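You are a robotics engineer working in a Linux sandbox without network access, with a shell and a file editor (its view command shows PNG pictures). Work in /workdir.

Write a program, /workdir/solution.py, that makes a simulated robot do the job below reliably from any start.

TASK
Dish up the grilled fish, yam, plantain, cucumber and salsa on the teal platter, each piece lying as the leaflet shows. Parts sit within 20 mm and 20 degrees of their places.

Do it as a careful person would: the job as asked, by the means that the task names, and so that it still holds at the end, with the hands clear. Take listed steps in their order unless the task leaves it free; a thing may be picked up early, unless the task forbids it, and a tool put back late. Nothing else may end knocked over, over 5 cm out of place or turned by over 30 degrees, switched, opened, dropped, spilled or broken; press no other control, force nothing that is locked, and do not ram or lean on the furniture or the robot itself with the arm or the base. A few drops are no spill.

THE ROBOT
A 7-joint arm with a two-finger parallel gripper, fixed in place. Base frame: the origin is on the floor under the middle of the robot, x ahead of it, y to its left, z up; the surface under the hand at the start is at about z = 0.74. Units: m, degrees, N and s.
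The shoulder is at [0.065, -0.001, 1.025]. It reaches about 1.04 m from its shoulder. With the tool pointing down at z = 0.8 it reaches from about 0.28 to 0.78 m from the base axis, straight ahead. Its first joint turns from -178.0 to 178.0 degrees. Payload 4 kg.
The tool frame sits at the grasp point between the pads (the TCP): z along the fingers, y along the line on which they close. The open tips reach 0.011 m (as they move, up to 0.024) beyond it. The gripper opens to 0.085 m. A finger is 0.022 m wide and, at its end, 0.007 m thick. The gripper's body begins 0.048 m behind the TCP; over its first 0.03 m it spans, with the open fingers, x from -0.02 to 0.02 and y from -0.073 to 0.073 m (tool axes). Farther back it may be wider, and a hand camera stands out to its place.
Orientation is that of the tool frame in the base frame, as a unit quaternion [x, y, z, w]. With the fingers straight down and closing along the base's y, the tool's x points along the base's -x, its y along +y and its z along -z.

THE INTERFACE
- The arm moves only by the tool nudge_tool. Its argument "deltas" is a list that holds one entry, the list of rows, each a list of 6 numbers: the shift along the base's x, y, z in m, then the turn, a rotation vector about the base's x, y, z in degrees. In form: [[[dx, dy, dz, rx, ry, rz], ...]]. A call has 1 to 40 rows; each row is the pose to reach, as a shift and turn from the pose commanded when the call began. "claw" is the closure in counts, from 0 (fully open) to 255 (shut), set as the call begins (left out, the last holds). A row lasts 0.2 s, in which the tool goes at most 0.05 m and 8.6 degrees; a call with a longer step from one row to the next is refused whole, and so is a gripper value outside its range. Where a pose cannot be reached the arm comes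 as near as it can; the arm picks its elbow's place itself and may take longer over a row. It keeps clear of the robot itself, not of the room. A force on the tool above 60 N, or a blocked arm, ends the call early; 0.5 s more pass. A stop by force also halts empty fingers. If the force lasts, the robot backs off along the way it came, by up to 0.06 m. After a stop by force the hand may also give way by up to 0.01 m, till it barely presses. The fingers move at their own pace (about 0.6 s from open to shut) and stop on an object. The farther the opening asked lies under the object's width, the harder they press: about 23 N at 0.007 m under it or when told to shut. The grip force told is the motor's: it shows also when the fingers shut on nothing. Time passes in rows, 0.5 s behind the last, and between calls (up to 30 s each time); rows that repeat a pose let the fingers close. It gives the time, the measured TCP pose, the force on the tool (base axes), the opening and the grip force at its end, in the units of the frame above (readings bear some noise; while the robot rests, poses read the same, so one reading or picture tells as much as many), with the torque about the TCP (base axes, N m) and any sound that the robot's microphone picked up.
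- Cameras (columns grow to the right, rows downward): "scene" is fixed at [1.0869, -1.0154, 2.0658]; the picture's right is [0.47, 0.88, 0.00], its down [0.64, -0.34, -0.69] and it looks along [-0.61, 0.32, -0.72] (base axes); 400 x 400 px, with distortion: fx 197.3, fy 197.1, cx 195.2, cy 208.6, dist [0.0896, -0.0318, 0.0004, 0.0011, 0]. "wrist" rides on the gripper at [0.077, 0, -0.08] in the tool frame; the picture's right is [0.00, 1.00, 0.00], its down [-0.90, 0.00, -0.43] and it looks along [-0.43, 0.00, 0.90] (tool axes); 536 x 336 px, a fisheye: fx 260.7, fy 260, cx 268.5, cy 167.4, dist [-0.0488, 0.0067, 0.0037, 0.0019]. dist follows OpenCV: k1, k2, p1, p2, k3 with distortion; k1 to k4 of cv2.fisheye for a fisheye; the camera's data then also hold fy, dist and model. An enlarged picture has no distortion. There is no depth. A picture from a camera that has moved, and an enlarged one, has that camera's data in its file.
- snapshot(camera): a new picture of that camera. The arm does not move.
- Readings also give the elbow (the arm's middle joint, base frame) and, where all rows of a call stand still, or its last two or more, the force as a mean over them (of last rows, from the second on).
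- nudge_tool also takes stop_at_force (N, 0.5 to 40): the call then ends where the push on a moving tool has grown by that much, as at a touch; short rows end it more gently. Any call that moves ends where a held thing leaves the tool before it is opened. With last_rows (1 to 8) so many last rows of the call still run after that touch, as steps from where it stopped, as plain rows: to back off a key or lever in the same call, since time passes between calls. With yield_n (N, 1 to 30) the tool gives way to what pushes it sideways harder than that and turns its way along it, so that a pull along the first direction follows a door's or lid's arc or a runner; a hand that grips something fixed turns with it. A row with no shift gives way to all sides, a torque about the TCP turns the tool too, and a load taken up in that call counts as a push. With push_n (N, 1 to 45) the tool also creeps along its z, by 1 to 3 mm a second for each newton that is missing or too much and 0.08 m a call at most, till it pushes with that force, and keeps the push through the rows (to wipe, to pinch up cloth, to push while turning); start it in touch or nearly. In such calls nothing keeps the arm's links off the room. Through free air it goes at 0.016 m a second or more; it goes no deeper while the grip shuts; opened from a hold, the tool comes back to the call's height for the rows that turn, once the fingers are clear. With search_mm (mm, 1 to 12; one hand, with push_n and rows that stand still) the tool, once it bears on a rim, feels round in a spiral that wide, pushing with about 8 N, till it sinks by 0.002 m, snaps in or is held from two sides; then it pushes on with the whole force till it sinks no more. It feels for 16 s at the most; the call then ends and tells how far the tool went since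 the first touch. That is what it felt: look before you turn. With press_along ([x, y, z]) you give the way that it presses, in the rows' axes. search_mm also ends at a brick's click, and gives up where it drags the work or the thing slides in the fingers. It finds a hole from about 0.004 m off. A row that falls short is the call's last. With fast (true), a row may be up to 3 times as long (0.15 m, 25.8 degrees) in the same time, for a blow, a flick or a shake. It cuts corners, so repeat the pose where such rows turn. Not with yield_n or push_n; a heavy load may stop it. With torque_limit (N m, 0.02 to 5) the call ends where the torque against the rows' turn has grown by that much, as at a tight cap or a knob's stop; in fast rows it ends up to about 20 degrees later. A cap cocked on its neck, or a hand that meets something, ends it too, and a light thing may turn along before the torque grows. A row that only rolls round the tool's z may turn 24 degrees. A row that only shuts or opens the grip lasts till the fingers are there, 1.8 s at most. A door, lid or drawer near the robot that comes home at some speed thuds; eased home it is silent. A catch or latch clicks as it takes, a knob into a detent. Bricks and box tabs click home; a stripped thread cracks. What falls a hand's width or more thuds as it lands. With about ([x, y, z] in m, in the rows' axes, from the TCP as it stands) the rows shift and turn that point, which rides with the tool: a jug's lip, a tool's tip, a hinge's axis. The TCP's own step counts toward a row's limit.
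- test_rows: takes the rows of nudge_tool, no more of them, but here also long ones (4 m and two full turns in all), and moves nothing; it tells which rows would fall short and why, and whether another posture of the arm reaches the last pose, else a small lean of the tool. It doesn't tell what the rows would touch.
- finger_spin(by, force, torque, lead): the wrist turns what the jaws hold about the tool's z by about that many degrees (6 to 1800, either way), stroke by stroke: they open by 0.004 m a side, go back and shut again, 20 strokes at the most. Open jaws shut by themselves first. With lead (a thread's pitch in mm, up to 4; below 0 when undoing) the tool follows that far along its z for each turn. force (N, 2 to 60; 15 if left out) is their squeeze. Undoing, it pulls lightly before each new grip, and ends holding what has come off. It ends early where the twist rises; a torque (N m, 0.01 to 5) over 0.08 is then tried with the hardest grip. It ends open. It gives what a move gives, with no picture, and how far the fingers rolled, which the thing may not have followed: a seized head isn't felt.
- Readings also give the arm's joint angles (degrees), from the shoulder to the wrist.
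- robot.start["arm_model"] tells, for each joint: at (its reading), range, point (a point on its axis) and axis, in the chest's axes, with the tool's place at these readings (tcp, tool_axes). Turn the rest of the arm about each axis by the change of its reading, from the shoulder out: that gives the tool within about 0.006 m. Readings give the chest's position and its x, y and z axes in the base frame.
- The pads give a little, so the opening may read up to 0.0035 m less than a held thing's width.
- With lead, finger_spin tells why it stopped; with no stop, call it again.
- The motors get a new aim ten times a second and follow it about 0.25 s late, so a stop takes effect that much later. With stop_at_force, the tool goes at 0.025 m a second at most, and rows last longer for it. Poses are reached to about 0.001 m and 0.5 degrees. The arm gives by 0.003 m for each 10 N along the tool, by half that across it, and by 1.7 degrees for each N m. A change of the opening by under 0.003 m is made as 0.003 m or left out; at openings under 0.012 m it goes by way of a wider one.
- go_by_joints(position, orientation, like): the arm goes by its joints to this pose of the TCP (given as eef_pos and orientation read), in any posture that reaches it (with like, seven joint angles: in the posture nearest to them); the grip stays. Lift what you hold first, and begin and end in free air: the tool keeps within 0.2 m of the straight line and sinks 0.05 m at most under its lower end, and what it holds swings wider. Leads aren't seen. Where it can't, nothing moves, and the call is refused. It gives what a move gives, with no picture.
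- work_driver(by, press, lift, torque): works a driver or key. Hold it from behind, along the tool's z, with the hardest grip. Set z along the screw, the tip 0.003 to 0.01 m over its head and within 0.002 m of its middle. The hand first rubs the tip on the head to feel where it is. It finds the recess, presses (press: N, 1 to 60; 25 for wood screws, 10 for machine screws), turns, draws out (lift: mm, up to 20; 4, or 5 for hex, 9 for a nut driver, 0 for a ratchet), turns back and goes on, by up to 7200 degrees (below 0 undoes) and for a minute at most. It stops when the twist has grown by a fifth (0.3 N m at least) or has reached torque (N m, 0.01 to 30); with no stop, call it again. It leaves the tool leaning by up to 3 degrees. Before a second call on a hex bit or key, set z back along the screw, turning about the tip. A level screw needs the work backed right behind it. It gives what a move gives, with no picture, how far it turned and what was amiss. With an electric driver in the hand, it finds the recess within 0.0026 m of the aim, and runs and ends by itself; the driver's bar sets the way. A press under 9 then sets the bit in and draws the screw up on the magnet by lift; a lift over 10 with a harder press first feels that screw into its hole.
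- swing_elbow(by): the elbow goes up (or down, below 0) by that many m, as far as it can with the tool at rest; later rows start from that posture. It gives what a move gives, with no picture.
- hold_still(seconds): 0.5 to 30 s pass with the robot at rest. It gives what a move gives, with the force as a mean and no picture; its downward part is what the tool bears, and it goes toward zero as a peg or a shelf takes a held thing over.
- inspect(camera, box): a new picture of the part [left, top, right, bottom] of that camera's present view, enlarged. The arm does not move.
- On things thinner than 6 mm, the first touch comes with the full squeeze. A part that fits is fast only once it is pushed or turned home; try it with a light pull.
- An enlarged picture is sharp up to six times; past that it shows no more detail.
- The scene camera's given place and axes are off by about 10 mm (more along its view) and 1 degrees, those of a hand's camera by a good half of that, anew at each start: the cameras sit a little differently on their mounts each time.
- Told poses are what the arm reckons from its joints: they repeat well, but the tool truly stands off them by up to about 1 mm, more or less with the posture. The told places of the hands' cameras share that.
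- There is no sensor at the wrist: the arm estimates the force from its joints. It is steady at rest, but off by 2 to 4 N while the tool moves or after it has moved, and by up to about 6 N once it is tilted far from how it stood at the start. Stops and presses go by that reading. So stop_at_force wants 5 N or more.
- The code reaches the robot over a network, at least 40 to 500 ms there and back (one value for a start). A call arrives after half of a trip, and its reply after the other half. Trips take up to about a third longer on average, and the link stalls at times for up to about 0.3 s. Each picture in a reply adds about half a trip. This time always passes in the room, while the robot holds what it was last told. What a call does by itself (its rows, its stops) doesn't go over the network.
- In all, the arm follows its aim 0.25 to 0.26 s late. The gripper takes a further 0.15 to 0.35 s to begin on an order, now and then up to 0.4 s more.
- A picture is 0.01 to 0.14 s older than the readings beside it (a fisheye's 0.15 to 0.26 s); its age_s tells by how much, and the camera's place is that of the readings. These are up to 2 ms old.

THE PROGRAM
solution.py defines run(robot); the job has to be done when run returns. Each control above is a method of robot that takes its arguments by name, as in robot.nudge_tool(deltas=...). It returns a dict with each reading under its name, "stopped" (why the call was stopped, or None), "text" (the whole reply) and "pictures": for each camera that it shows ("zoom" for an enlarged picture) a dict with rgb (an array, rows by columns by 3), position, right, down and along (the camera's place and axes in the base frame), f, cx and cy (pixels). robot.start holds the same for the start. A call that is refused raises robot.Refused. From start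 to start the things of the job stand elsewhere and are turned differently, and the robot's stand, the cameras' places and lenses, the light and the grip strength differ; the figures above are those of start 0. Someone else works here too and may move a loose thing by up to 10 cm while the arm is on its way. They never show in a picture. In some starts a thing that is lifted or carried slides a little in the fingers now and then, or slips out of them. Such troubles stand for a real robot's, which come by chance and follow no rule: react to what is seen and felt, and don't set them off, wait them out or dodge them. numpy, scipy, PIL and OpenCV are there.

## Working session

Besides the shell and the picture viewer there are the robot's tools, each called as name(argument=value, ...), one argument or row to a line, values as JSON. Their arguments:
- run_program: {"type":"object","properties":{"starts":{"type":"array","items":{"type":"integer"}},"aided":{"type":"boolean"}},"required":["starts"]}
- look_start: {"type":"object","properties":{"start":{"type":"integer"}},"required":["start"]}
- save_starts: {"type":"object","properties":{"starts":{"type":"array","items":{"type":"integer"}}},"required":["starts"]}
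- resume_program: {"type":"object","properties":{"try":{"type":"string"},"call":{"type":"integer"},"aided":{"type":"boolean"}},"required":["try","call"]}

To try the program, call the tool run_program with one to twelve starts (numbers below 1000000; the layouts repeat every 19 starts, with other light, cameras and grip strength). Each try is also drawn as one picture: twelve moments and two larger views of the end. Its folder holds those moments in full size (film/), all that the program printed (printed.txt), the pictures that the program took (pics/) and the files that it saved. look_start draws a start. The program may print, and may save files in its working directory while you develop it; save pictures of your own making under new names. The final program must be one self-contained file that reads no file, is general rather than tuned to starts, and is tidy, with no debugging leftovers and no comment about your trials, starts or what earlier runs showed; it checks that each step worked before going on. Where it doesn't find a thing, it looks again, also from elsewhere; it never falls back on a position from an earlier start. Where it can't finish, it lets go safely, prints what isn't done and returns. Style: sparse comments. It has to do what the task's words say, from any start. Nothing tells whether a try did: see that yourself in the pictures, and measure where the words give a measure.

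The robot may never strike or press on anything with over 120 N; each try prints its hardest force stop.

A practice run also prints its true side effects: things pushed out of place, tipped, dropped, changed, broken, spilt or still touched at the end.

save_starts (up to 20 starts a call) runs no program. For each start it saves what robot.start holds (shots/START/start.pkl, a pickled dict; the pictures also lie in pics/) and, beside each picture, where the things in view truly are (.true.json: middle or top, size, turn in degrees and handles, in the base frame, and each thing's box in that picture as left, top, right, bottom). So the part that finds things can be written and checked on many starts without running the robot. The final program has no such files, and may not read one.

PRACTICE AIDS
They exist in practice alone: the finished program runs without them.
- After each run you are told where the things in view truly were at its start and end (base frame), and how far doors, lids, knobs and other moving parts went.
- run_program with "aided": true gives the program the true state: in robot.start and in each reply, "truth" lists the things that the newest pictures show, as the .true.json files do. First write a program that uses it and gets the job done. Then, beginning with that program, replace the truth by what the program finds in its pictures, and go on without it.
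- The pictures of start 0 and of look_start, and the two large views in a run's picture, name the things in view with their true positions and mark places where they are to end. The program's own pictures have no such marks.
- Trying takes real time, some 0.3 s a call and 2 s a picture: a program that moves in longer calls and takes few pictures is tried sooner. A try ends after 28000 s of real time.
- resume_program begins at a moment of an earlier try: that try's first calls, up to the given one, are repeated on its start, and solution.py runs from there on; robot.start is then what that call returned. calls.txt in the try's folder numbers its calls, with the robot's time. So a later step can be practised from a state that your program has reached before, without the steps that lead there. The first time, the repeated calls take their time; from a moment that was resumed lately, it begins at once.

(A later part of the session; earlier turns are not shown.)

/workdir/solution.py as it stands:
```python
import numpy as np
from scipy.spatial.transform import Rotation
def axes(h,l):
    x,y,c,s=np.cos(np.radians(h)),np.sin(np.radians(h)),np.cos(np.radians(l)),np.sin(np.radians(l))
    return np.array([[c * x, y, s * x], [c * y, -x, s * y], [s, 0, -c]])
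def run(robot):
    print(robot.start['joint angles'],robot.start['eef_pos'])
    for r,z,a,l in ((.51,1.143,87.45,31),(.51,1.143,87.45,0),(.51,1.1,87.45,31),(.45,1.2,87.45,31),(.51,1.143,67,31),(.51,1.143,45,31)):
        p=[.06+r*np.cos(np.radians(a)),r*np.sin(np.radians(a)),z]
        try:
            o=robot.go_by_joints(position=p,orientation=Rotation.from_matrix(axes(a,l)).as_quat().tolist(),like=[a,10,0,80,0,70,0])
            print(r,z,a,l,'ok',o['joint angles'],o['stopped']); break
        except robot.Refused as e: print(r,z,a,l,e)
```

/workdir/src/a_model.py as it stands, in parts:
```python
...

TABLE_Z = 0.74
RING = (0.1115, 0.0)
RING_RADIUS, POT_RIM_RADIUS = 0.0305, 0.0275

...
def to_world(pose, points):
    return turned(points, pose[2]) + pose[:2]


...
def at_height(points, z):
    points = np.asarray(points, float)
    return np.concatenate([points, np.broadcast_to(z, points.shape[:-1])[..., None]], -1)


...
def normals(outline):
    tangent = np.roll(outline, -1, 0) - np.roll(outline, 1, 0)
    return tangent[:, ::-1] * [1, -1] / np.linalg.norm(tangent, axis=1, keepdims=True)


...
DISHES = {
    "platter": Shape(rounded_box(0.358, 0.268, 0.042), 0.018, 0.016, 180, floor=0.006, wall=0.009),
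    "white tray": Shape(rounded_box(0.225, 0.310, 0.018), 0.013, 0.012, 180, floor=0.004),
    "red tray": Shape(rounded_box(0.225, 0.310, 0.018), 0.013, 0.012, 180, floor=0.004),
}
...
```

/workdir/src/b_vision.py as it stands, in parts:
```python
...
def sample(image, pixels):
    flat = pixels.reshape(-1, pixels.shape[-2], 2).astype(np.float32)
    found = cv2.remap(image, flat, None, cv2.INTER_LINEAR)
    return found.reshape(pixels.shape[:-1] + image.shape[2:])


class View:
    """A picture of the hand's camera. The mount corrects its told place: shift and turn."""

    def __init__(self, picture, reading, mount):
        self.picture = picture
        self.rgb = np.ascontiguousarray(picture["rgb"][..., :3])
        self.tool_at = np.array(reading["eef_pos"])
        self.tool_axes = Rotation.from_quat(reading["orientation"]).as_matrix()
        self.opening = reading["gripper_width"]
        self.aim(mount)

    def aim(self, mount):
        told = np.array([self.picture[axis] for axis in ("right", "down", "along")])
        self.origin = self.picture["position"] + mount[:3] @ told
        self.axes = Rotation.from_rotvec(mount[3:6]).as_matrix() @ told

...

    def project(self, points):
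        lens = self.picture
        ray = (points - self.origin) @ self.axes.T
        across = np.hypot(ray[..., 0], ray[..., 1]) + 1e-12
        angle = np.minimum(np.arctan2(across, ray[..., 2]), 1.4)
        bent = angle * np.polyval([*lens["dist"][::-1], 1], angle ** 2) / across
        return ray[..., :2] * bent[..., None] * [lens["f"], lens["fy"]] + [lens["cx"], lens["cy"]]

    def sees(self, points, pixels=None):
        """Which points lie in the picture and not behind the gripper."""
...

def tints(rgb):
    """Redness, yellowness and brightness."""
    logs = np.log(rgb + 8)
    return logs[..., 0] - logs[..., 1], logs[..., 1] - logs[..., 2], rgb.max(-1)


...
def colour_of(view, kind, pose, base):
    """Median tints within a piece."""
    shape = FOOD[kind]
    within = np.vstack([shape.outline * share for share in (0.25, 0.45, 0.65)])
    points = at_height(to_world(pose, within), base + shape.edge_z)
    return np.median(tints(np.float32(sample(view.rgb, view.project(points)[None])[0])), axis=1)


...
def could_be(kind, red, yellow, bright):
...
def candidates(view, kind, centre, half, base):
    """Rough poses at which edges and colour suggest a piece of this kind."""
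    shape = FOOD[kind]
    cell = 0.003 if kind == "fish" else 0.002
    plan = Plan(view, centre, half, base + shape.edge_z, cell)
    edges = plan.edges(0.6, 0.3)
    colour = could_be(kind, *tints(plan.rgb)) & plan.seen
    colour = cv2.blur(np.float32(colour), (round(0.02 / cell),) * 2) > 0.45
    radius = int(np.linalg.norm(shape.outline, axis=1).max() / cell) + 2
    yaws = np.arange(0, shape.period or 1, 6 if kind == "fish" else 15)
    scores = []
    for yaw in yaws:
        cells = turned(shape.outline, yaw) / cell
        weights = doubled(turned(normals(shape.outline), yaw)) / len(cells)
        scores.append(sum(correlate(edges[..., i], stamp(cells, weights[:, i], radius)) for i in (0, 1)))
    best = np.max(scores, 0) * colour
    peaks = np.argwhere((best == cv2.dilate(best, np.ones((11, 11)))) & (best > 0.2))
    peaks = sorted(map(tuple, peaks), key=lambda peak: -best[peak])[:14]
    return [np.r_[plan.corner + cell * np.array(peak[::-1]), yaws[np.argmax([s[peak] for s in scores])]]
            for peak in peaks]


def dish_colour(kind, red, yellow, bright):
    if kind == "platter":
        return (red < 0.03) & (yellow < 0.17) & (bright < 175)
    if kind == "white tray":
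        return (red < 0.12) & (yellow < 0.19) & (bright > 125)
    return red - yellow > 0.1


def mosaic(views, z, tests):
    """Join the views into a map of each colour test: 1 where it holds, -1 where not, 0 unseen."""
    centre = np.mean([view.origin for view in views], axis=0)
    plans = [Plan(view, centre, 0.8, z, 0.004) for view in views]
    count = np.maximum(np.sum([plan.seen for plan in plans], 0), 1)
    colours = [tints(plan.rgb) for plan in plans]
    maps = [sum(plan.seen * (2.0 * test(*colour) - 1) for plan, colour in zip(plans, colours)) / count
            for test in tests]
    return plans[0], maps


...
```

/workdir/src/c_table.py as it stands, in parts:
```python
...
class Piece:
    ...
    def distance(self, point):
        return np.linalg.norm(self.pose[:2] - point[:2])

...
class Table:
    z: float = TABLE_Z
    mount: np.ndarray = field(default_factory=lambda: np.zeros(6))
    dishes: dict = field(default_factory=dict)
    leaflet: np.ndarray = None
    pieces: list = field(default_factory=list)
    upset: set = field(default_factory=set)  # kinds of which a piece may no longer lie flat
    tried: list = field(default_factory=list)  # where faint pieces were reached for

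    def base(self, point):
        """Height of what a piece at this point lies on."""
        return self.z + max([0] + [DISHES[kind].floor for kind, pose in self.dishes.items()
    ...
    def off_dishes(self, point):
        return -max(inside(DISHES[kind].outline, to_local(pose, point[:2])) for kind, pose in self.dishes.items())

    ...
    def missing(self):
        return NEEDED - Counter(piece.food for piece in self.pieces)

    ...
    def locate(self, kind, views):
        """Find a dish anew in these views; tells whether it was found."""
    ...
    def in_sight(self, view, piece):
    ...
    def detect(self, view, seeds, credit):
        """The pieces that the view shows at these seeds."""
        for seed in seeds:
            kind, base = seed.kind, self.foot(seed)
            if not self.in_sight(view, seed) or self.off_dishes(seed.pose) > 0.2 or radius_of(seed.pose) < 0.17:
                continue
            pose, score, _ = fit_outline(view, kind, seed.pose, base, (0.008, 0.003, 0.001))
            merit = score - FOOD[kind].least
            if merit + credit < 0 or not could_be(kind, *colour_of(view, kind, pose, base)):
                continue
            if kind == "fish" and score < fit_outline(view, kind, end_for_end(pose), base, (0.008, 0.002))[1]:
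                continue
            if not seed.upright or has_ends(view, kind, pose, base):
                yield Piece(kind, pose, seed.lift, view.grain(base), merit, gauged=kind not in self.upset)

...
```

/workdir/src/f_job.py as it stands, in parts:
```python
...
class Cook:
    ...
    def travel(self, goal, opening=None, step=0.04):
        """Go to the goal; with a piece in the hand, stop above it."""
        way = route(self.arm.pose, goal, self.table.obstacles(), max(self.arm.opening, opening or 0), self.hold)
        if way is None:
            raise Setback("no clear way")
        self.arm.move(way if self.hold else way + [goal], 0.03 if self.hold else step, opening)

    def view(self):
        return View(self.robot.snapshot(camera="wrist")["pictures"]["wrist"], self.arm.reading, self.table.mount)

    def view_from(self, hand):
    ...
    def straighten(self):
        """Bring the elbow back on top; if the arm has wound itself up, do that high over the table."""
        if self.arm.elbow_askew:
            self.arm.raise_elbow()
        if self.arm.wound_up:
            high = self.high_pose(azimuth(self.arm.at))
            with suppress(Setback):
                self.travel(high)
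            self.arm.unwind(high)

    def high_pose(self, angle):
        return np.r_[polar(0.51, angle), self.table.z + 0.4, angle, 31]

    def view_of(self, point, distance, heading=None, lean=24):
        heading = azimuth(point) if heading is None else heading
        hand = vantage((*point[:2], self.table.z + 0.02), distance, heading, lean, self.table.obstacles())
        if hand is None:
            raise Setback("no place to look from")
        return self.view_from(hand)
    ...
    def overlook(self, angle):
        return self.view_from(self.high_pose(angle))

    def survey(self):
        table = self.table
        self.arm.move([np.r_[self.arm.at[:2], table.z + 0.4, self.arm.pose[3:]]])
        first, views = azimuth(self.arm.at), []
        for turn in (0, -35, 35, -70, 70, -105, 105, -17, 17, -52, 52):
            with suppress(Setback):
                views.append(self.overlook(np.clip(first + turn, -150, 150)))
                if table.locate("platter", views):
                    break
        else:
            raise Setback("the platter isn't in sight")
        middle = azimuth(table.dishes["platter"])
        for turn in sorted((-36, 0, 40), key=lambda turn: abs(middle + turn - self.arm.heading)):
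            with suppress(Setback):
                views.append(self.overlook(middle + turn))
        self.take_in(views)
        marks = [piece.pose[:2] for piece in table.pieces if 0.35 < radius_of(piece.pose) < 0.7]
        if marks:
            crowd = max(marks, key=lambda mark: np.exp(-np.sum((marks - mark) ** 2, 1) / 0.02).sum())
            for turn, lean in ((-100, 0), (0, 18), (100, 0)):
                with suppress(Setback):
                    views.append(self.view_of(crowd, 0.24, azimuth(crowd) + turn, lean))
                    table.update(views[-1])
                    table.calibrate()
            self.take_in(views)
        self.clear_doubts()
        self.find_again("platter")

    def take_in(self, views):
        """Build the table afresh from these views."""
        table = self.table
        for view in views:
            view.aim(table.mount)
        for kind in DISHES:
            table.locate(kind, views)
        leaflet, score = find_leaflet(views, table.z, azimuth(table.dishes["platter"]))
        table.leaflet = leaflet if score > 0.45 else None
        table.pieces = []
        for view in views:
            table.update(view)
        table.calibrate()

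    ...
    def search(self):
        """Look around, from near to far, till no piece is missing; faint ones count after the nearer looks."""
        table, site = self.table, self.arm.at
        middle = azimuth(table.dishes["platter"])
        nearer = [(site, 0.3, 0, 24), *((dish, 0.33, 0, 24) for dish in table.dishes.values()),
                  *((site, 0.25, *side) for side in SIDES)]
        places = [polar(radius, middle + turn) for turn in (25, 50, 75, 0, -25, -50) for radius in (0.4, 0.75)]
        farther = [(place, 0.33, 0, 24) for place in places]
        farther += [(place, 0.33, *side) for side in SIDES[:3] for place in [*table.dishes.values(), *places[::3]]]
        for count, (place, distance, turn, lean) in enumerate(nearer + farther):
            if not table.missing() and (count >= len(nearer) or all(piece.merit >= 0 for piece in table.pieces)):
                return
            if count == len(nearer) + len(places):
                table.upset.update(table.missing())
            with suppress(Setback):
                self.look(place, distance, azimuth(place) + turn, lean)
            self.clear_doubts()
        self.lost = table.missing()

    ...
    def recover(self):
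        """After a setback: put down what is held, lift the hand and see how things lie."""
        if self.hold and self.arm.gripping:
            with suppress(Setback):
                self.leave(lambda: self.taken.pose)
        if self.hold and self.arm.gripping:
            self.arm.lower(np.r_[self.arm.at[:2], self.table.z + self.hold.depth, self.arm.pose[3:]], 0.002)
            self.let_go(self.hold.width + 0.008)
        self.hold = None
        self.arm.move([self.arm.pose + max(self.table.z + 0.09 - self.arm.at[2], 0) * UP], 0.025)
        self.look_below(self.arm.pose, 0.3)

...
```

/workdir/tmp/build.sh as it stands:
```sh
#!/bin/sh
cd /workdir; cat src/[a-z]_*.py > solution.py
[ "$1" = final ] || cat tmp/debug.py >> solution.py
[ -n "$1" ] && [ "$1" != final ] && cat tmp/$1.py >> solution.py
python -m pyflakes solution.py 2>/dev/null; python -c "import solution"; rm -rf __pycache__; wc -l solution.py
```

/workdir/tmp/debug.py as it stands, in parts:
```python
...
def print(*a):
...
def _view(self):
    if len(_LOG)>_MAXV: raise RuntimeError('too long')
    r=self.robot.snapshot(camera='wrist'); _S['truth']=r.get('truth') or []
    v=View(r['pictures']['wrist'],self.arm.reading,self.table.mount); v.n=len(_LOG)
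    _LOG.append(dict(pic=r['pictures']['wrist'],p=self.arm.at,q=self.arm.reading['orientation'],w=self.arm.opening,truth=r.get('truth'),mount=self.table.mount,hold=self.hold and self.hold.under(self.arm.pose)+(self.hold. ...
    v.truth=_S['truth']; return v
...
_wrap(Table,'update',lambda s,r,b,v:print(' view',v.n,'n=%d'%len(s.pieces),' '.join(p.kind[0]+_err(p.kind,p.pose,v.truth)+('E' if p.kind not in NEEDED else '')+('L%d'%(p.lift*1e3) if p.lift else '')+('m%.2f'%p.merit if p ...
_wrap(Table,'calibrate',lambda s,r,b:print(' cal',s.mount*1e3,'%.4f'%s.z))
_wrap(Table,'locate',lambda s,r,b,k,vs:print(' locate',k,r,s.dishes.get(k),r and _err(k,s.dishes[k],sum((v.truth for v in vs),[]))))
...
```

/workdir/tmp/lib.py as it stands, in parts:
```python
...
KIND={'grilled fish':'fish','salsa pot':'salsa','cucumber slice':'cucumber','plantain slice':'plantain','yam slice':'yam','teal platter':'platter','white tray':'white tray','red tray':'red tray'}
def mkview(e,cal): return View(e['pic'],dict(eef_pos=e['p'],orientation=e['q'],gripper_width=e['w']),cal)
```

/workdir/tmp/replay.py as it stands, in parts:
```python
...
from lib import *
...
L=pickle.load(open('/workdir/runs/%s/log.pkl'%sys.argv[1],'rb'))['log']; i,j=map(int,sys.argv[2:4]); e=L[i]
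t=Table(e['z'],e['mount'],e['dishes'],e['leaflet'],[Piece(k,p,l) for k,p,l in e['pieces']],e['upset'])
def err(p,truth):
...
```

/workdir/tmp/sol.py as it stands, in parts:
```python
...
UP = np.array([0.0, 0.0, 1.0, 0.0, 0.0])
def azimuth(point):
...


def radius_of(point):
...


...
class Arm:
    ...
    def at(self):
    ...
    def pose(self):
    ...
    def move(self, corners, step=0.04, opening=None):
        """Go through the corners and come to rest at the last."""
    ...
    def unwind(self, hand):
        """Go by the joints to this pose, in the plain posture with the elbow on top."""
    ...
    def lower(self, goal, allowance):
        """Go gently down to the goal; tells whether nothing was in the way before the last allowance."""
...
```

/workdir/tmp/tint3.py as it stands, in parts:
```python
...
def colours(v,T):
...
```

resume_program(
  try="051_start57",
  call=85,
)

```text
start 57: the program ran to its end; ended at 279 s after 2 calls; force stops 0; side effects: none; picture: runs/057_start57/film.png
truly, at the start (base frame, m): teal platter middle [0.437, 0.373, 0.749], turned -46.0 degrees; grilled fish middle [0.754, 0.236, 0.755], turned -45.0 degrees; grilled fish middle [0.697, 0.179, 0.755], turned -45.0 degrees; yam slice middle [0.287, 0.7, 0.753], turned 42.0 degrees; yam slice middle [0.351, 0.663, 0.753], turned -137.0 degrees; yam slice middle [0.315, 0.865, 0.749], turned -11.0 degrees; yam slice middle [0.309, 0.609, 0.753], turned 47.0 degrees; plantain slice middle [0.148, 0.642, 0.752], turned 45.0 degrees; plantain slice middle [0.192, 0.598, 0.752], turned 45.0 degrees; plantain slice middle [0.236, 0.554, 0.752], turned 45.0 degrees; plantain slice middle [0.091, 0.573, 0.752], turned -101.0 degrees; plantain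 slice middle [0.172, 0.521, 0.752], turned -45.0 degrees; cucumber slice middle [0.672, 0.1, 0.752], turned 140.0 degrees; cucumber slice middle [0.638, 0.048, 0.752], turned -45.0 degrees; salsa pot middle [0.576, 0.109, 0.765], turned -104.0 degrees; red tray middle [0.68, 0.161, 0.746], turned -45.0 degrees
truly, at the end (base frame, m): teal platter middle [0.437, 0.373, 0.749], turned -46.0 degrees; grilled fish middle [0.754, 0.236, 0.755], turned -45.0 degrees; grilled fish middle [0.697, 0.179, 0.755], turned -45.0 degrees; yam slice middle [0.287, 0.7, 0.753], turned 42.0 degrees; yam slice middle [0.351, 0.663, 0.753], turned -137.0 degrees; yam slice middle [0.315, 0.865, 0.749], turned -11.0 degrees; yam slice middle [0.309, 0.609, 0.753], turned 47.0 degrees; plantain slice middle [0.148, 0.642, 0.752], turned 45.0 degrees; plantain slice middle [0.192, 0.598, 0.752], turned 45.0 degrees; plantain slice middle [0.236, 0.554, 0.752], turned 45.0 degrees; plantain slice middle [0.091, 0.573, 0.752], turned -101.0 degrees; plantain slice middle [0.172, 0.521, 0.752], turned -45.0 degrees; cucumber slice middle [0.672, 0.1, 0.752], turned 140.0 degrees; cucumber slice middle [0.638, 0.048, 0.752], turned -45.0 degrees; salsa pot middle [0.576, 0.109, 0.765], turned -104.0 degrees; white tray middle [0.218, 0.624, 0.746], turned -45.0 degrees
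[85.0, 7.2, 0.1, 91.2, 174.7, -52.8, -169.3] [0.0821, 0.5129, 1.1259]
0.51 1.143 87.45 31 it found no way there; nothing moved
0.51 1.143 87.45 0 ok [88.1, 28.4, 1.4, 51.0, -0.5, 100.4, 0.3] None
```

```bash
cd /workdir; rm -rf tmp/src_v2; cp -r src tmp/src_v2; python - <<'E'
import re
def sub(f,a,b):
    s=open(f).read(); assert s.count(a)==1,(f,a,s.count(a)); open(f,'w').write(s.replace(a,b))
f='src/a_model.py'
sub(f,"TABLE_Z = 0.74\n","TABLE_Z = 0.74\nWOOD = np.array([175.0, 142.0, 99.0])  # the table's colour in plain light\n")
f='src/b_vision.py'
sub(f,'''    """A picture of the hand's camera. The mount corrects its told place: shift and turn."""

    def __init__(self, picture, reading, mount):
        self.picture = picture
''','''    """A picture of the hand's camera. The mount corrects its told place (shift, turn), the gains its colours."""

    def __init__(self, picture, reading, mount, gains):
        self.picture, self.gains = picture, gains
''')
sub(f,'''    def project(self, points):''','''    def colours(self, points):
        return np.float32(sample(self.rgb, self.project(points)))

    def project(self, points):''')
sub(f,'''def tints(rgb):
    """Redness, yellowness and brightness."""
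    logs = np.log(rgb + 8)
    return logs[..., 0] - logs[..., 1], logs[..., 1] - logs[..., 2], rgb.max(-1)
''','''def tints(rgb, gains):
    """Redness, yellowness and brightness."""
    rgb = np.minimum(rgb * np.float32(gains), 255)
    logs = np.log(rgb + 8)
    return logs[..., 0] - logs[..., 1], logs[..., 1] - logs[..., 2], rgb.max(-1)


def white_balance(views, platter, table_z):
    """The gains that give the wood around the platter its plain colour; none is under 1, so white stays white."""
    outline = DISHES["platter"].outline
    band = np.vstack([outline + depth * normals(outline) for depth in np.linspace(0.01, 0.06, 6)])
    points = at_height(to_world(platter, band), table_z)
    rgb = np.vstack([view.colours(points)[view.sees(points)] for view in views])
    red, yellow, _ = tints(rgb, 1)
    wood = rgb[(red < 0.45) & (yellow > 0.18) & (yellow < 0.6)]
    gains = WOOD / np.median(wood, 0) if len(wood) > 0.2 * len(rgb) else np.ones(3)
    return gains / min(*gains, 1)
''')
sub(f,"    flat = pixels.reshape(-1, pixels.shape[-2], 2)","    flat = pixels.reshape(-1, pixels.shape[-2], 2)")
sub(f,"np.median(tints(np.float32(sample(view.rgb, view.project(points)[None])[0])), axis=1)","np.median(tints(view.colours(points), view.gains), axis=1)")
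sub(f,'''tints(np.float32(sample(view.rgb, view.project(
        at_height(to_world(pose, spots), base + shape.edge_z)))))''','''tints(view.colours(at_height(to_world(pose, spots), base + shape.edge_z)), view.gains)''')
sub(f,"could_be(kind, *tints(plan.rgb))","could_be(kind, *tints(plan.rgb, view.gains))")
sub(f,"colours = [tints(plan.rgb) for plan in plans]","colours = [tints(plan.rgb, view.gains) for plan, view in zip(plans, views)]")
sub(f,"return (red < 0.03) & (yellow < 0.17) & (bright < 175)","return (red < 0.03 + 0.08 * (bright < 130)) & (yellow < 0.17 + 0.04 * (bright < 130)) & (bright < 175)")
sub(f,"return (red < 0.12) & (yellow < 0.19) & (bright > 125)","return (red < 0.2) & (yellow < 0.2) & (bright > 125)")
f='src/c_table.py'
sub(f,"    dishes: dict =","    gains: np.ndarray = field(default_factory=lambda: np.ones(3))\n    spread: float = 0.2  # how far from the dishes pieces are looked for\n    dishes: dict =")
sub(f,"            if not self.in_sight(view, seed) or self.off_dishes(seed.pose) > 0.2 or radius_of(seed.pose) < 0.17:\n","            if self.off_dishes(seed.pose) > self.spread or radius_of(seed.pose) < 0.17 or not self.in_sight(view, seed):\n")
f='src/f_job.py'
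sub(f,'''        return View(self.robot.snapshot(camera="wrist")["pictures"]["wrist"], self.arm.reading, self.table.mount)
''','''        picture = self.robot.snapshot(camera="wrist")["pictures"]["wrist"]
        return View(picture, self.arm.reading, self.table.mount, self.table.gains)
''')
sub(f,'''        if self.arm.wound_up:
            high = self.high_pose(azimuth(self.arm.at))
            with suppress(Setback):
                self.travel(high)
            self.arm.unwind(high)
''','''        if self.arm.wound_up:
            angle = azimuth(self.arm.at)
            with suppress(Setback):
                self.travel(self.high_pose(angle))
            self.rise(0.2)
            for turn, lean in product((0, -20, 20), (0, 31)):
                if self.arm.wound_up:
                    self.arm.unwind(np.r_[self.high_pose(angle + turn)[:4], lean])

    def rise(self, height):
        """Lift the hand straight up to this height over the table, if it is lower."""
        if self.arm.at[2] < self.table.z + height:
            self.arm.move([np.r_[self.arm.at[:2], self.table.z + height, self.arm.pose[3:]]], 0.025)
''')
sub(f,"        self.arm.move([self.arm.pose + max(self.table.z + 0.09 - self.arm.at[2], 0) * UP], 0.025)\n","        self.rise(0.09)\n")
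sub(f,'''        self.take_in(views)
        marks =''','''        self.take_in(views)
        for turn in (62, 20, -20, -58):
            if len(table.dishes) < len(DISHES):
                with suppress(Setback):
                    views.append(self.overlook(middle + turn))
                    self.take_in(views)
        marks =''')
sub(f,'''        for view in views:
            view.aim(table.mount)
''','''        table.gains = white_balance(views, table.dishes["platter"], table.z)
        for view in views:
            view.aim(table.mount)
            view.gains = table.gains
''')
sub(f,'''            if count == len(nearer) + len(places):''','''            if count == len(nearer):
                table.spread = 0.5
            if count == len(nearer) + len(places):''')
sub('tmp/debug.py',"self.arm.reading,self.table.mount); v.n","self.arm.reading,self.table.mount,self.table.gains); v.n")
sub('tmp/debug.py',"mount=self.table.mount,","mount=self.table.mount,gains=self.table.gains,")
sub('tmp/debug.py',"s.mount*1e3,'%.4f'%s.z)","s.mount*1e3,'%.4f'%s.z,s.gains)")
sub('tmp/lib.py',"gripper_width=e['w']),cal)","gripper_width=e['w']),cal,e.get('gains',np.ones(3)))")
sub('tmp/replay.py',"t=Table(e['z'],e['mount'],e['dishes'],e['leaflet'],[Piece(k,p,l) for k,p,l in e['pieces']],e['upset'])","t=Table(z=e['z'],mount=e['mount'],dishes=e['dishes'],leaflet=e['leaflet'],pieces=[Piece(k,p,l) for k,p,l in e['pieces']],upset=e['upset'])")
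E
cat > tmp/casttest.py <<'E'
from lib import *
import pickle,sys
from multiprocessing import Pool
cv2.setNumThreads(1)
S=pickle.load(open('surveys.pkl','rb'))
CASTS=[(1,1,1,0,0),(1.1,.95,.9,0,0),(.85,1,1.08,0,0),(.7,.63,.58,0,0),(.56,.66,.7,0,0),(1.2,1.2,1.2,0,0),(1,1,1,1.0,5)]
def one(a):
    s,ci=a; c=CASTS[ci]; L=S[s]; rng=np.random.default_rng(s)
    vs=[]
    for e in L[:7]:
        im=np.float32(e['pic']['rgb'][...,:3])*c[:3]
        if c[3]: im=cv2.GaussianBlur(im,(0,0),c[3])+rng.normal(0,c[4],im.shape)
        vs.append(mkview({**e,'pic':{**e['pic'],'rgb':np.uint8(np.clip(im,0,255))}},np.zeros(6)))
    hi=[v for v in vs if v.tool_at[2]>1.13]
    ck=Cook.__new__(Cook); t=ck.table=Table()
    T={(x['name'],tuple(x['centre'])):x for e in L for x in e['truth']}.values()
    if not any(t.locate('platter',hi[:n]) for n in range(1,len(hi)+1)): return s,ci,'NO PLATTER'
    ck.take_in(hi); n1=len(t.pieces); ck.take_in(vs)
    bad=[p.kind for p in t.pieces if min([p.distance(np.array(x['centre'])) for x in T if KIND.get(x['name'])==p.kind]+[1])>.012]
    msg=[]
    for k in DISHES:
        x=[x for x in T if KIND.get(x['name'])==k]
        if k not in t.dishes or np.linalg.norm(t.dishes[k][:2]-x[0]['centre'][:2])>.01: msg.append('no '+k)
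    if t.leaflet is None: msg.append('no leaflet')
    if t.missing(): msg.append('missing %s'%dict(t.missing()))
    if bad: msg.append('false %s'%bad)
    return s,ci,' '.join(msg)
if __name__=='__main__':
    cs=list(map(int,sys.argv[1:])) or range(len(CASTS))
    with Pool() as P: R=P.map(one,[(s,c) for c in cs for s in S])
    for c in cs: print(CASTS[c],[(s,m) for s,ci,m in R if ci==c and m])
E
nproc; cd tmp; time OMP_NUM_THREADS=1 python casttest.py 0 1
```

```text
2
Still running in the background as job /tmp/bash_jobs.1000/4c460671a8f8 (pid 10410).
```

```bash
J=/tmp/bash_jobs.1000/4c460671a8f8; cat $J/rc $J/stdout $J/stderr; ps aux | grep casttest | head -5; cd /workdir; grep -c "white_balance" src/*.py
```

```text
2
agent    10556  0.0  0.0   4320  2680 ?        S    15:12   0:00 grep casttest
src/a_model.py:0
src/b_vision.py:1
src/c_table.py:0
src/d_plan.py:0
src/e_arm.py:0
src/f_job.py:1cat: /tmp/bash_jobs.1000/4c460671a8f8/rc: No such file or directory
```

```bash
J=/tmp/bash_jobs.1000/4c460671a8f8; cat $J/stdout $J/stderr; cd /workdir; tmp/build.sh; cd tmp; (OMP_NUM_THREADS=1 nohup python casttest.py 2 4 5 6 > cast2.txt 2>&1 &)
```

```text
2
(1, 1, 1, 0, 0) [(14, "missing {'plantain': 1}"), (53, "missing {'plantain': 1}")]
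(1.1, 0.95, 0.9, 0, 0) [(14, "missing {'plantain': 1}"), (53, "missing {'plantain': 1}")]

real	18m50.157s
user	35m44.180s
sys	0m55.687s
1660 solution.py
```

```bash
cd /workdir; tail -3 solution.py; cat tmp/cast2.txt; grep -n "SEARCH" -B12 -A4 runs/051_start53/dbg.txt | cut -c1-170 | head -40
```

```text
_wrap(Table,'triangulate',_tri)
_wrap(Arm,'unwind',lambda s,r,b,h:(print(' UNWIND',b,s.reading['joint angles'],s.reading['stopped']),_SET.append('[%d] unwind'%len(_LOG))),lambda s,h:(s.reading['joint angles'],s.pose))
_MAXV=170
(0.85, 1, 1.08, 0, 0) [(12, 'NO PLATTER'), (14, "missing {'plantain': 1}"), (53, "missing {'plantain': 1}")]
(0.56, 0.66, 0.7, 0, 0) [(12, 'NO PLATTER'), (14, "missing {'plantain': 1}"), (16, "missing {'fish': 1}"), (53, "missing {'plantain': 1}")]
(1.2, 1.2, 1.2, 0, 0) [(14, "missing {'plantain': 1}"), (53, "missing {'plantain': 1}")]
(1, 1, 1, 1.0, 5) [(0, "missing {'yam': 1}"), (1, "missing {'fish': 2, 'yam': 1}"), (2, 'NO PLATTER'), (3, "missing {'fish': 2}"), (4, 'NO PLATTER'), (5, "missing {'fish': 2}"), (6, "missing {'fish': 2}"), (7, "missing {'fish': 2}"), (8, "missing {'fish': 1}"), (9, "missing {'fish': 1, 'yam': 2}"), (10, "missing {'fish': 1, 'yam': 2}"), (11, "missing {'fish': 1, 'yam': 1}"), (12, "missing {'fish': 2}"), (13, "missing {'fish': 2}"), (14, "missing {'plantain': 2, 'yam': 1}"), (15, "missing {'fish': 2}"), (16, "missing {'fish': 2, 'salsa': 1, 'yam': 2}"), (18, "missing {'fish': 2, 'yam': 1}"), (21, "missing {'fish': 1}"), (24, "missing {'fish': 2, 'yam': 1}"), (26, "missing {'fish': 2}"), (28, "missing {'fish': 2, 'yam': 1}"), (29, "missing {'fish': 1, 'yam': 2}"), (31, "missing {'fish': 2, 'yam': 1}"), (37, "missing {'fish': 2, 'yam': 1}"), (42, 'NO PLATTER'), (48, "missing {'yam': 2}"), (53, "missing {'fish': 2, 'plantain':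 1, 'yam': 1}"), (57, "missing {'fish': 1, 'yam': 1}")]
```

run_program(
  starts=[57,230,255,208,285,229],
  aided=true,
)

```text
start 57: the program ran to its end; ended at 613 s after 256 calls; force stops 0; side effects: none; picture: runs/058_start57/film.png
truly, at the start (base frame, m): teal platter middle [0.437, 0.373, 0.749], turned -46.0 degrees; grilled fish middle [0.754, 0.236, 0.755], turned -45.0 degrees; grilled fish middle [0.697, 0.179, 0.755], turned -45.0 degrees; yam slice middle [0.287, 0.7, 0.753], turned 42.0 degrees; yam slice middle [0.351, 0.663, 0.753], turned -137.0 degrees; yam slice middle [0.315, 0.865, 0.749], turned -11.0 degrees; yam slice middle [0.309, 0.609, 0.753], turned 47.0 degrees; plantain slice middle [0.148, 0.642, 0.752], turned 45.0 degrees; plantain slice middle [0.192, 0.598, 0.752], turned 45.0 degrees; plantain slice middle [0.236, 0.554, 0.752], turned 45.0 degrees; plantain slice middle [0.091, 0.573, 0.752], turned -101.0 degrees; plantain slice middle [0.172, 0.521, 0.752], turned -45.0 degrees; cucumber slice middle [0.672, 0.1, 0.752], turned 140.0 degrees; cucumber slice middle [0.638, 0.048, 0.752], turned -45.0 degrees; salsa pot middle [0.576, 0.109, 0.765], turned -104.0 degrees; red tray middle [0.68, 0.161, 0.746], turned -45.0 degrees
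truly, at the end (base frame, m): teal platter middle [0.437, 0.373, 0.749], turned -46.0 degrees; grilled fish middle [0.366, 0.39, 0.757], turned -46.0 degrees; grilled fish middle [0.42, 0.443, 0.757], turned -47.0 degrees; yam slice middle [0.479, 0.464, 0.755], turned 16.0 degrees; yam slice middle [0.579, 0.362, 0.755], turned -142.0 degrees; yam slice middle [0.529, 0.413, 0.755], turned -37.0 degrees; yam slice middle [0.43, 0.516, 0.755], turned -9.0 degrees; plantain slice middle [0.409, 0.264, 0.754], turned 6.0 degrees; plantain slice middle [0.286, 0.392, 0.754], turned 8.0 degrees; plantain slice middle [0.368, 0.307, 0.754], turned 5.0 degrees; plantain slice middle [0.451, 0.222, 0.754], turned -174.0 degrees; plantain slice middle [0.326, 0.349, 0.754], turned -175.0 degrees; cucumber slice middle [0.516, 0.357, 0.754], turned -147.0 degrees; cucumber slice middle [0.448, 0.292, 0.754], turned -71.0 degrees; salsa pot middle [0.513, 0.293, 0.767], turned -100.0 degrees
[34] plantain has moved; [38] unwind; [40] unwind; [70] All pieces lie on platter as leaflet shows.
cpu 87 takes 15 TRUE f3/-1 f6/0 s1 c1 c1 p2/2 p3/-1 p2/-1 p2/0 p1/0 y3 y2 y2 y3

start 230: the program ran to its end; ended at 639 s after 260 calls; force stops 0; side effects: none; picture: runs/058_start230/film.png
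truly, at the start (base frame, m): teal platter middle [0.523, 0.378, 0.749], turned -47.0 degrees; grilled fish middle [0.789, 0.201, 0.755], turned -45.0 degrees; grilled fish middle [0.733, 0.144, 0.755], turned -45.0 degrees; yam slice middle [0.359, 0.746, 0.749], turned -1.0 degrees; yam slice middle [0.388, 0.608, 0.753], turned -31.0 degrees; yam slice middle [0.247, 0.646, 0.753], turned -45.0 degrees; yam slice middle [0.331, 0.557, 0.753], turned -67.0 degrees; plantain slice middle [0.184, 0.607, 0.752], turned 45.0 degrees; plantain slice middle [0.228, 0.563, 0.752], turned 45.0 degrees; plantain slice middle [0.215, 0.386, 0.748], turned 129.0 degrees; plantain slice middle [0.142, 0.531, 0.752], turned 117.0 degrees; plantain slice middle [0.194, 0.474, 0.752], turned -127.0 degrees; salsa pot middle [0.636, 0.128, 0.765], turned -45.0 degrees; white tray middle [0.253, 0.588, 0.746], turned -45.0 degrees
truly, at the end (base frame, m): teal platter middle [0.523, 0.378, 0.749], turned -47.0 degrees; grilled fish middle [0.452, 0.396, 0.757], turned -47.0 degrees; grilled fish middle [0.508, 0.45, 0.757], turned -47.0 degrees; yam slice middle [0.616, 0.417, 0.755], turned 12.0 degrees; yam slice middle [0.665, 0.365, 0.755], turned 4.0 degrees; yam slice middle [0.517, 0.52, 0.755], turned -72.0 degrees; yam slice middle [0.567, 0.469, 0.755], turned -154.0 degrees; plantain slice middle [0.454, 0.313, 0.754], turned 6.0 degrees; plantain slice middle [0.413, 0.356, 0.754], turned 4.0 degrees; plantain slice middle [0.535, 0.228, 0.754], turned -175.0 degrees; plantain slice middle [0.493, 0.271, 0.754], turned 5.0 degrees; plantain slice middle [0.373, 0.399, 0.754], turned -176.0 degrees; cucumber slice middle [0.601, 0.363, 0.754], turned 18.0 degrees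; cucumber slice middle [0.533, 0.298, 0.754], turned -52.0 degrees; salsa pot middle [0.6, 0.297, 0.767], turned -41.0 degrees
[8] search; [33] search; [69] All pieces lie on platter as leaflet shows.
cpu 87 takes 14 TRUE f5/0 f6/0 s1 c2 c1 p1/-1 p1/-1 p1/1 p2/0 p0/0 y2 y2 y3 y3

start 255: the program ran to its end; ended at 647 s after 275 calls; force stops 0; side effects: none; picture: runs/058_start255/film.png
truly, at the start (base frame, m): teal platter middle [0.466, 0.403, 0.749], turned -41.0 degrees; grilled fish middle [0.754, 0.236, 0.755], turned -45.0 degrees; grilled fish middle [0.697, 0.179, 0.755], turned -45.0 degrees; yam slice middle [0.38, 0.792, 0.749], turned -129.0 degrees; yam slice middle [0.398, 0.701, 0.749], turned -142.0 degrees; yam slice middle [0.139, 0.767, 0.749], turned 37.0 degrees; yam slice middle [0.276, 0.618, 0.753], turned -45.0 degrees; plantain slice middle [0.148, 0.642, 0.752], turned 45.0 degrees; plantain slice middle [0.192, 0.598, 0.752], turned 45.0 degrees; plantain slice middle [0.236, 0.554, 0.752], turned 45.0 degrees; plantain slice middle [0.115, 0.578, 0.752], turned -45.0 degrees; plantain slice middle [0.172, 0.521, 0.752], turned -45.0 degrees; salsa pot middle [0.564, 0.112, 0.765], turned 90.0 degrees; white tray middle [0.218, 0.624, 0.746], turned -45.0 degrees
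truly, at the end (base frame, m): teal platter middle [0.466, 0.403, 0.749], turned -41.0 degrees; grilled fish middle [0.396, 0.415, 0.757], turned -41.0 degrees; grilled fish middle [0.446, 0.473, 0.757], turned -41.0 degrees; yam slice middle [0.556, 0.451, 0.755], turned -135.0 degrees; yam slice middle [0.609, 0.405, 0.755], turned -153.0 degrees; yam slice middle [0.503, 0.498, 0.755], turned -24.0 degrees; yam slice middle [0.449, 0.545, 0.755], turned -66.0 degrees; plantain slice middle [0.449, 0.293, 0.754], turned 11.0 degrees; plantain slice middle [0.36, 0.37, 0.754], turned 10.0 degrees; plantain slice middle [0.406, 0.333, 0.754], turned -169.0 degrees; plantain slice middle [0.495, 0.254, 0.754], turned -169.0 degrees; cucumber slice middle [0.547, 0.398, 0.754], turned -126.0 degrees; cucumber slice middle [0.485, 0.324, 0.754], turned -46.0 degrees; salsa pot middle [0.55, 0.329, 0.767], turned 89.0 degrees; red tray middle [0.68, 0.161, 0.746], turned -45.0 degrees
[15] row 16: held thing left tool; [43] plantain has moved; [76] All pieces lie on platter as leaflet shows.
cpu 91 takes 16 TRUE f6/0 f3/0 s1 c3 c0 p1/-1 p1/-1 p2/0 p0/0 p2/0 y4 y4 y3 y3

start 208: the program ran to its end; ended at 4 s after 2 calls; force stops 0; side effects: none; picture: runs/058_start208/film.png
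truly, at the start (base frame, m): teal platter middle [0.492, 0.334, 0.749], turned -131.0 degrees; grilled fish middle [0.816, 0.172, 0.755], turned -44.0 degrees; grilled fish middle [0.76, 0.114, 0.755], turned -44.0 degrees; yam slice middle [0.403, 0.746, 0.749], turned -148.0 degrees; yam slice middle [0.429, 0.588, 0.753], turned -89.0 degrees; yam slice middle [0.283, 0.611, 0.753], turned -45.0 degrees; yam slice middle [0.219, 0.68, 0.749], turned 70.0 degrees; plantain slice middle [0.219, 0.571, 0.752], turned 45.0 degrees; plantain slice middle [0.288, 0.508, 0.752], turned 107.0 degrees; plantain slice middle [0.229, 0.372, 0.748], turned 144.0 degrees; plantain slice middle [0.274, 0.425, 0.752], turned 8.0 degrees; cucumber slice middle [0.747, 0.026, 0.752], turned -44.0 degrees; cucumber slice middle [0.704, -0.019, 0.752], turned -44.0 degrees; salsa pot middle [0.645, 0.098, 0.765], turned 81.0 degrees; red tray middle [0.744, 0.095, 0.746], turned -44.0 degrees
truly, at the end (base frame, m): teal platter middle [0.492, 0.334, 0.749], turned -131.0 degrees; grilled fish middle [0.816, 0.172, 0.755], turned -44.0 degrees; grilled fish middle [0.76, 0.114, 0.755], turned -44.0 degrees; yam slice middle [0.403, 0.746, 0.749], turned -148.0 degrees; yam slice middle [0.429, 0.588, 0.753], turned -89.0 degrees; yam slice middle [0.283, 0.611, 0.753], turned -45.0 degrees; yam slice middle [0.219, 0.68, 0.749], turned 70.0 degrees; plantain slice middle [0.219, 0.571, 0.752], turned 45.0 degrees; plantain slice middle [0.288, 0.508, 0.752], turned 107.0 degrees; plantain slice middle [0.229, 0.372, 0.748], turned 144.0 degrees; plantain slice middle [0.186, 0.507, 0.752], turned -45.0 degrees; plantain slice middle [0.274, 0.425, 0.752], turned 8.0 degrees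; cucumber slice middle [0.747, 0.026, 0.752], turned -44.0 degrees; cucumber slice middle [0.704, -0.019, 0.752], turned -44.0 degrees; salsa pot middle [0.645, 0.098, 0.765], turned 81.0 degrees
[0] Stopped: platter isn't in sight; [0] Not done: 2 x fish, 1 x salsa, 2 x cucumber, 5 x plantain, 4 x yam not
cpu 0 takes 0 TRUE no truth

start 285: the program ran to its end; ended at 1012 s after 422 calls; force stops 0; side effects: none; picture: runs/058_start285/film.png
truly, at the start (base frame, m): teal platter middle [0.437, 0.373, 0.749], turned -46.0 degrees; grilled fish middle [0.754, 0.236, 0.755], turned -45.0 degrees; grilled fish middle [0.697, 0.179, 0.755], turned -45.0 degrees; yam slice middle [0.287, 0.7, 0.753], turned 42.0 degrees; yam slice middle [0.351, 0.663, 0.753], turned -137.0 degrees; yam slice middle [0.315, 0.865, 0.749], turned -11.0 degrees; yam slice middle [0.309, 0.609, 0.753], turned 47.0 degrees; plantain slice middle [0.148, 0.642, 0.752], turned 45.0 degrees; plantain slice middle [0.192, 0.598, 0.752], turned 45.0 degrees; plantain slice middle [0.236, 0.554, 0.752], turned 45.0 degrees; plantain slice middle [0.091, 0.573, 0.752], turned -101.0 degrees; plantain slice middle [0.172, 0.521, 0.752], turned -45.0 degrees; cucumber slice middle [0.672, 0.1, 0.752], turned 140.0 degrees; salsa pot middle [0.576, 0.109, 0.765], turned -104.0 degrees; white tray middle [0.218, 0.624, 0.746], turned -45.0 degrees
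truly, at the end (base frame, m): teal platter middle [0.437, 0.373, 0.749], turned -46.0 degrees; grilled fish middle [0.366, 0.389, 0.757], turned -46.0 degrees; grilled fish middle [0.421, 0.444, 0.757], turned -46.0 degrees; yam slice middle [0.481, 0.464, 0.755], turned 17.0 degrees; yam slice middle [0.579, 0.361, 0.755], turned -139.0 degrees; yam slice middle [0.53, 0.412, 0.755], turned -57.0 degrees; yam slice middle [0.432, 0.516, 0.755], turned -9.0 degrees; plantain slice middle [0.37, 0.305, 0.754], turned 7.0 degrees; plantain slice middle [0.328, 0.348, 0.754], turned 5.0 degrees; plantain slice middle [0.453, 0.221, 0.754], turned -174.0 degrees; plantain slice middle [0.412, 0.263, 0.754], turned -175.0 degrees; cucumber slice middle [0.517, 0.356, 0.754], turned -156.0 degrees; cucumber slice middle [0.448, 0.291, 0.754], turned -61.0 degrees; salsa pot middle [0.515, 0.291, 0.767], turned -99.0 degrees; red tray middle [0.681, 0.161, 0.746], turned -45.0 degrees
[10] fish has moved; [13] push; [17] push; [21] push; [25] push; [29] push; [33] push; [37] push; [41] push; [45] push; [49] push; [53] push; [61] push; [65] push; [107] row 20: held thing left tool; [120] row 4: held thing left tool; [129] All pieces lie on platter as leaflet shows.
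cpu 163 takes 16 TRUE f4/0 f6/0 s2 c2 c2 p3/-1 p2/-1 p3/1 p3/-1 p2/0 y4 y3 y2 y2

start 229: the program ran to its end; ended at 597 s after 235 calls; force stops 0; side effects: none; picture: runs/058_start229/film.png
truly, at the start (base frame, m): teal platter middle [0.43, 0.302, 0.749], turned -37.0 degrees; grilled fish middle [0.719, 0.13, 0.755], turned -45.0 degrees; grilled fish middle [0.662, 0.073, 0.755], turned -45.0 degrees; yam slice middle [0.221, 0.583, 0.753], turned -82.0 degrees; yam slice middle [0.121, 0.676, 0.749], turned -125.0 degrees; yam slice middle [0.261, 0.507, 0.753], turned -31.0 degrees; plantain slice middle [0.113, 0.536, 0.752], turned 45.0 degrees; plantain slice middle [0.17, 0.498, 0.752], turned -42.0 degrees; plantain slice middle [0.201, 0.448, 0.752], turned 45.0 degrees; plantain slice middle [0.077, 0.46, 0.752], turned -125.0 degrees; plantain slice middle [0.136, 0.415, 0.752], turned -45.0 degrees; salsa pot middle [0.537, -0.009, 0.765], turned -22.0 degrees; white tray middle [0.182, 0.518, 0.746], turned -45.0 degrees
truly, at the end (base frame, m): teal platter middle [0.43, 0.302, 0.749], turned -37.0 degrees; grilled fish middle [0.359, 0.307, 0.757], turned -36.0 degrees; grilled fish middle [0.404, 0.37, 0.757], turned -37.0 degrees; yam slice middle [0.401, 0.442, 0.755], turned -89.0 degrees; yam slice middle [0.572, 0.315, 0.755], turned -125.0 degrees; yam slice middle [0.458, 0.399, 0.755], turned -163.0 degrees; yam slice middle [0.515, 0.357, 0.755], turned -59.0 degrees; plantain slice middle [0.42, 0.192, 0.754], turned 17.0 degrees; plantain slice middle [0.325, 0.261, 0.754], turned -166.0 degrees; plantain slice middle [0.374, 0.226, 0.754], turned 15.0 degrees; plantain slice middle [0.279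, 0.296, 0.754], turned -165.0 degrees; plantain slice middle [0.467, 0.156, 0.754], turned -165.0 degrees; cucumber slice middle [0.511, 0.301, 0.754], turned 19.0 degrees; cucumber slice middle [0.456, 0.226, 0.754], turned 90.0 degrees; salsa pot middle [0.52, 0.236, 0.767], turned -19.0 degrees; fish platter leaflet middle [0.676, 0.461, 0.873], turned -46.0 degrees
[66] All pieces lie on platter as leaflet shows.
cpu 79 takes 14 TRUE f5/0 f5/1 s1 c1 c2 p2/0 p2/-1 p1/0 p1/2 p1/0 y3 y2 y3 y4
```

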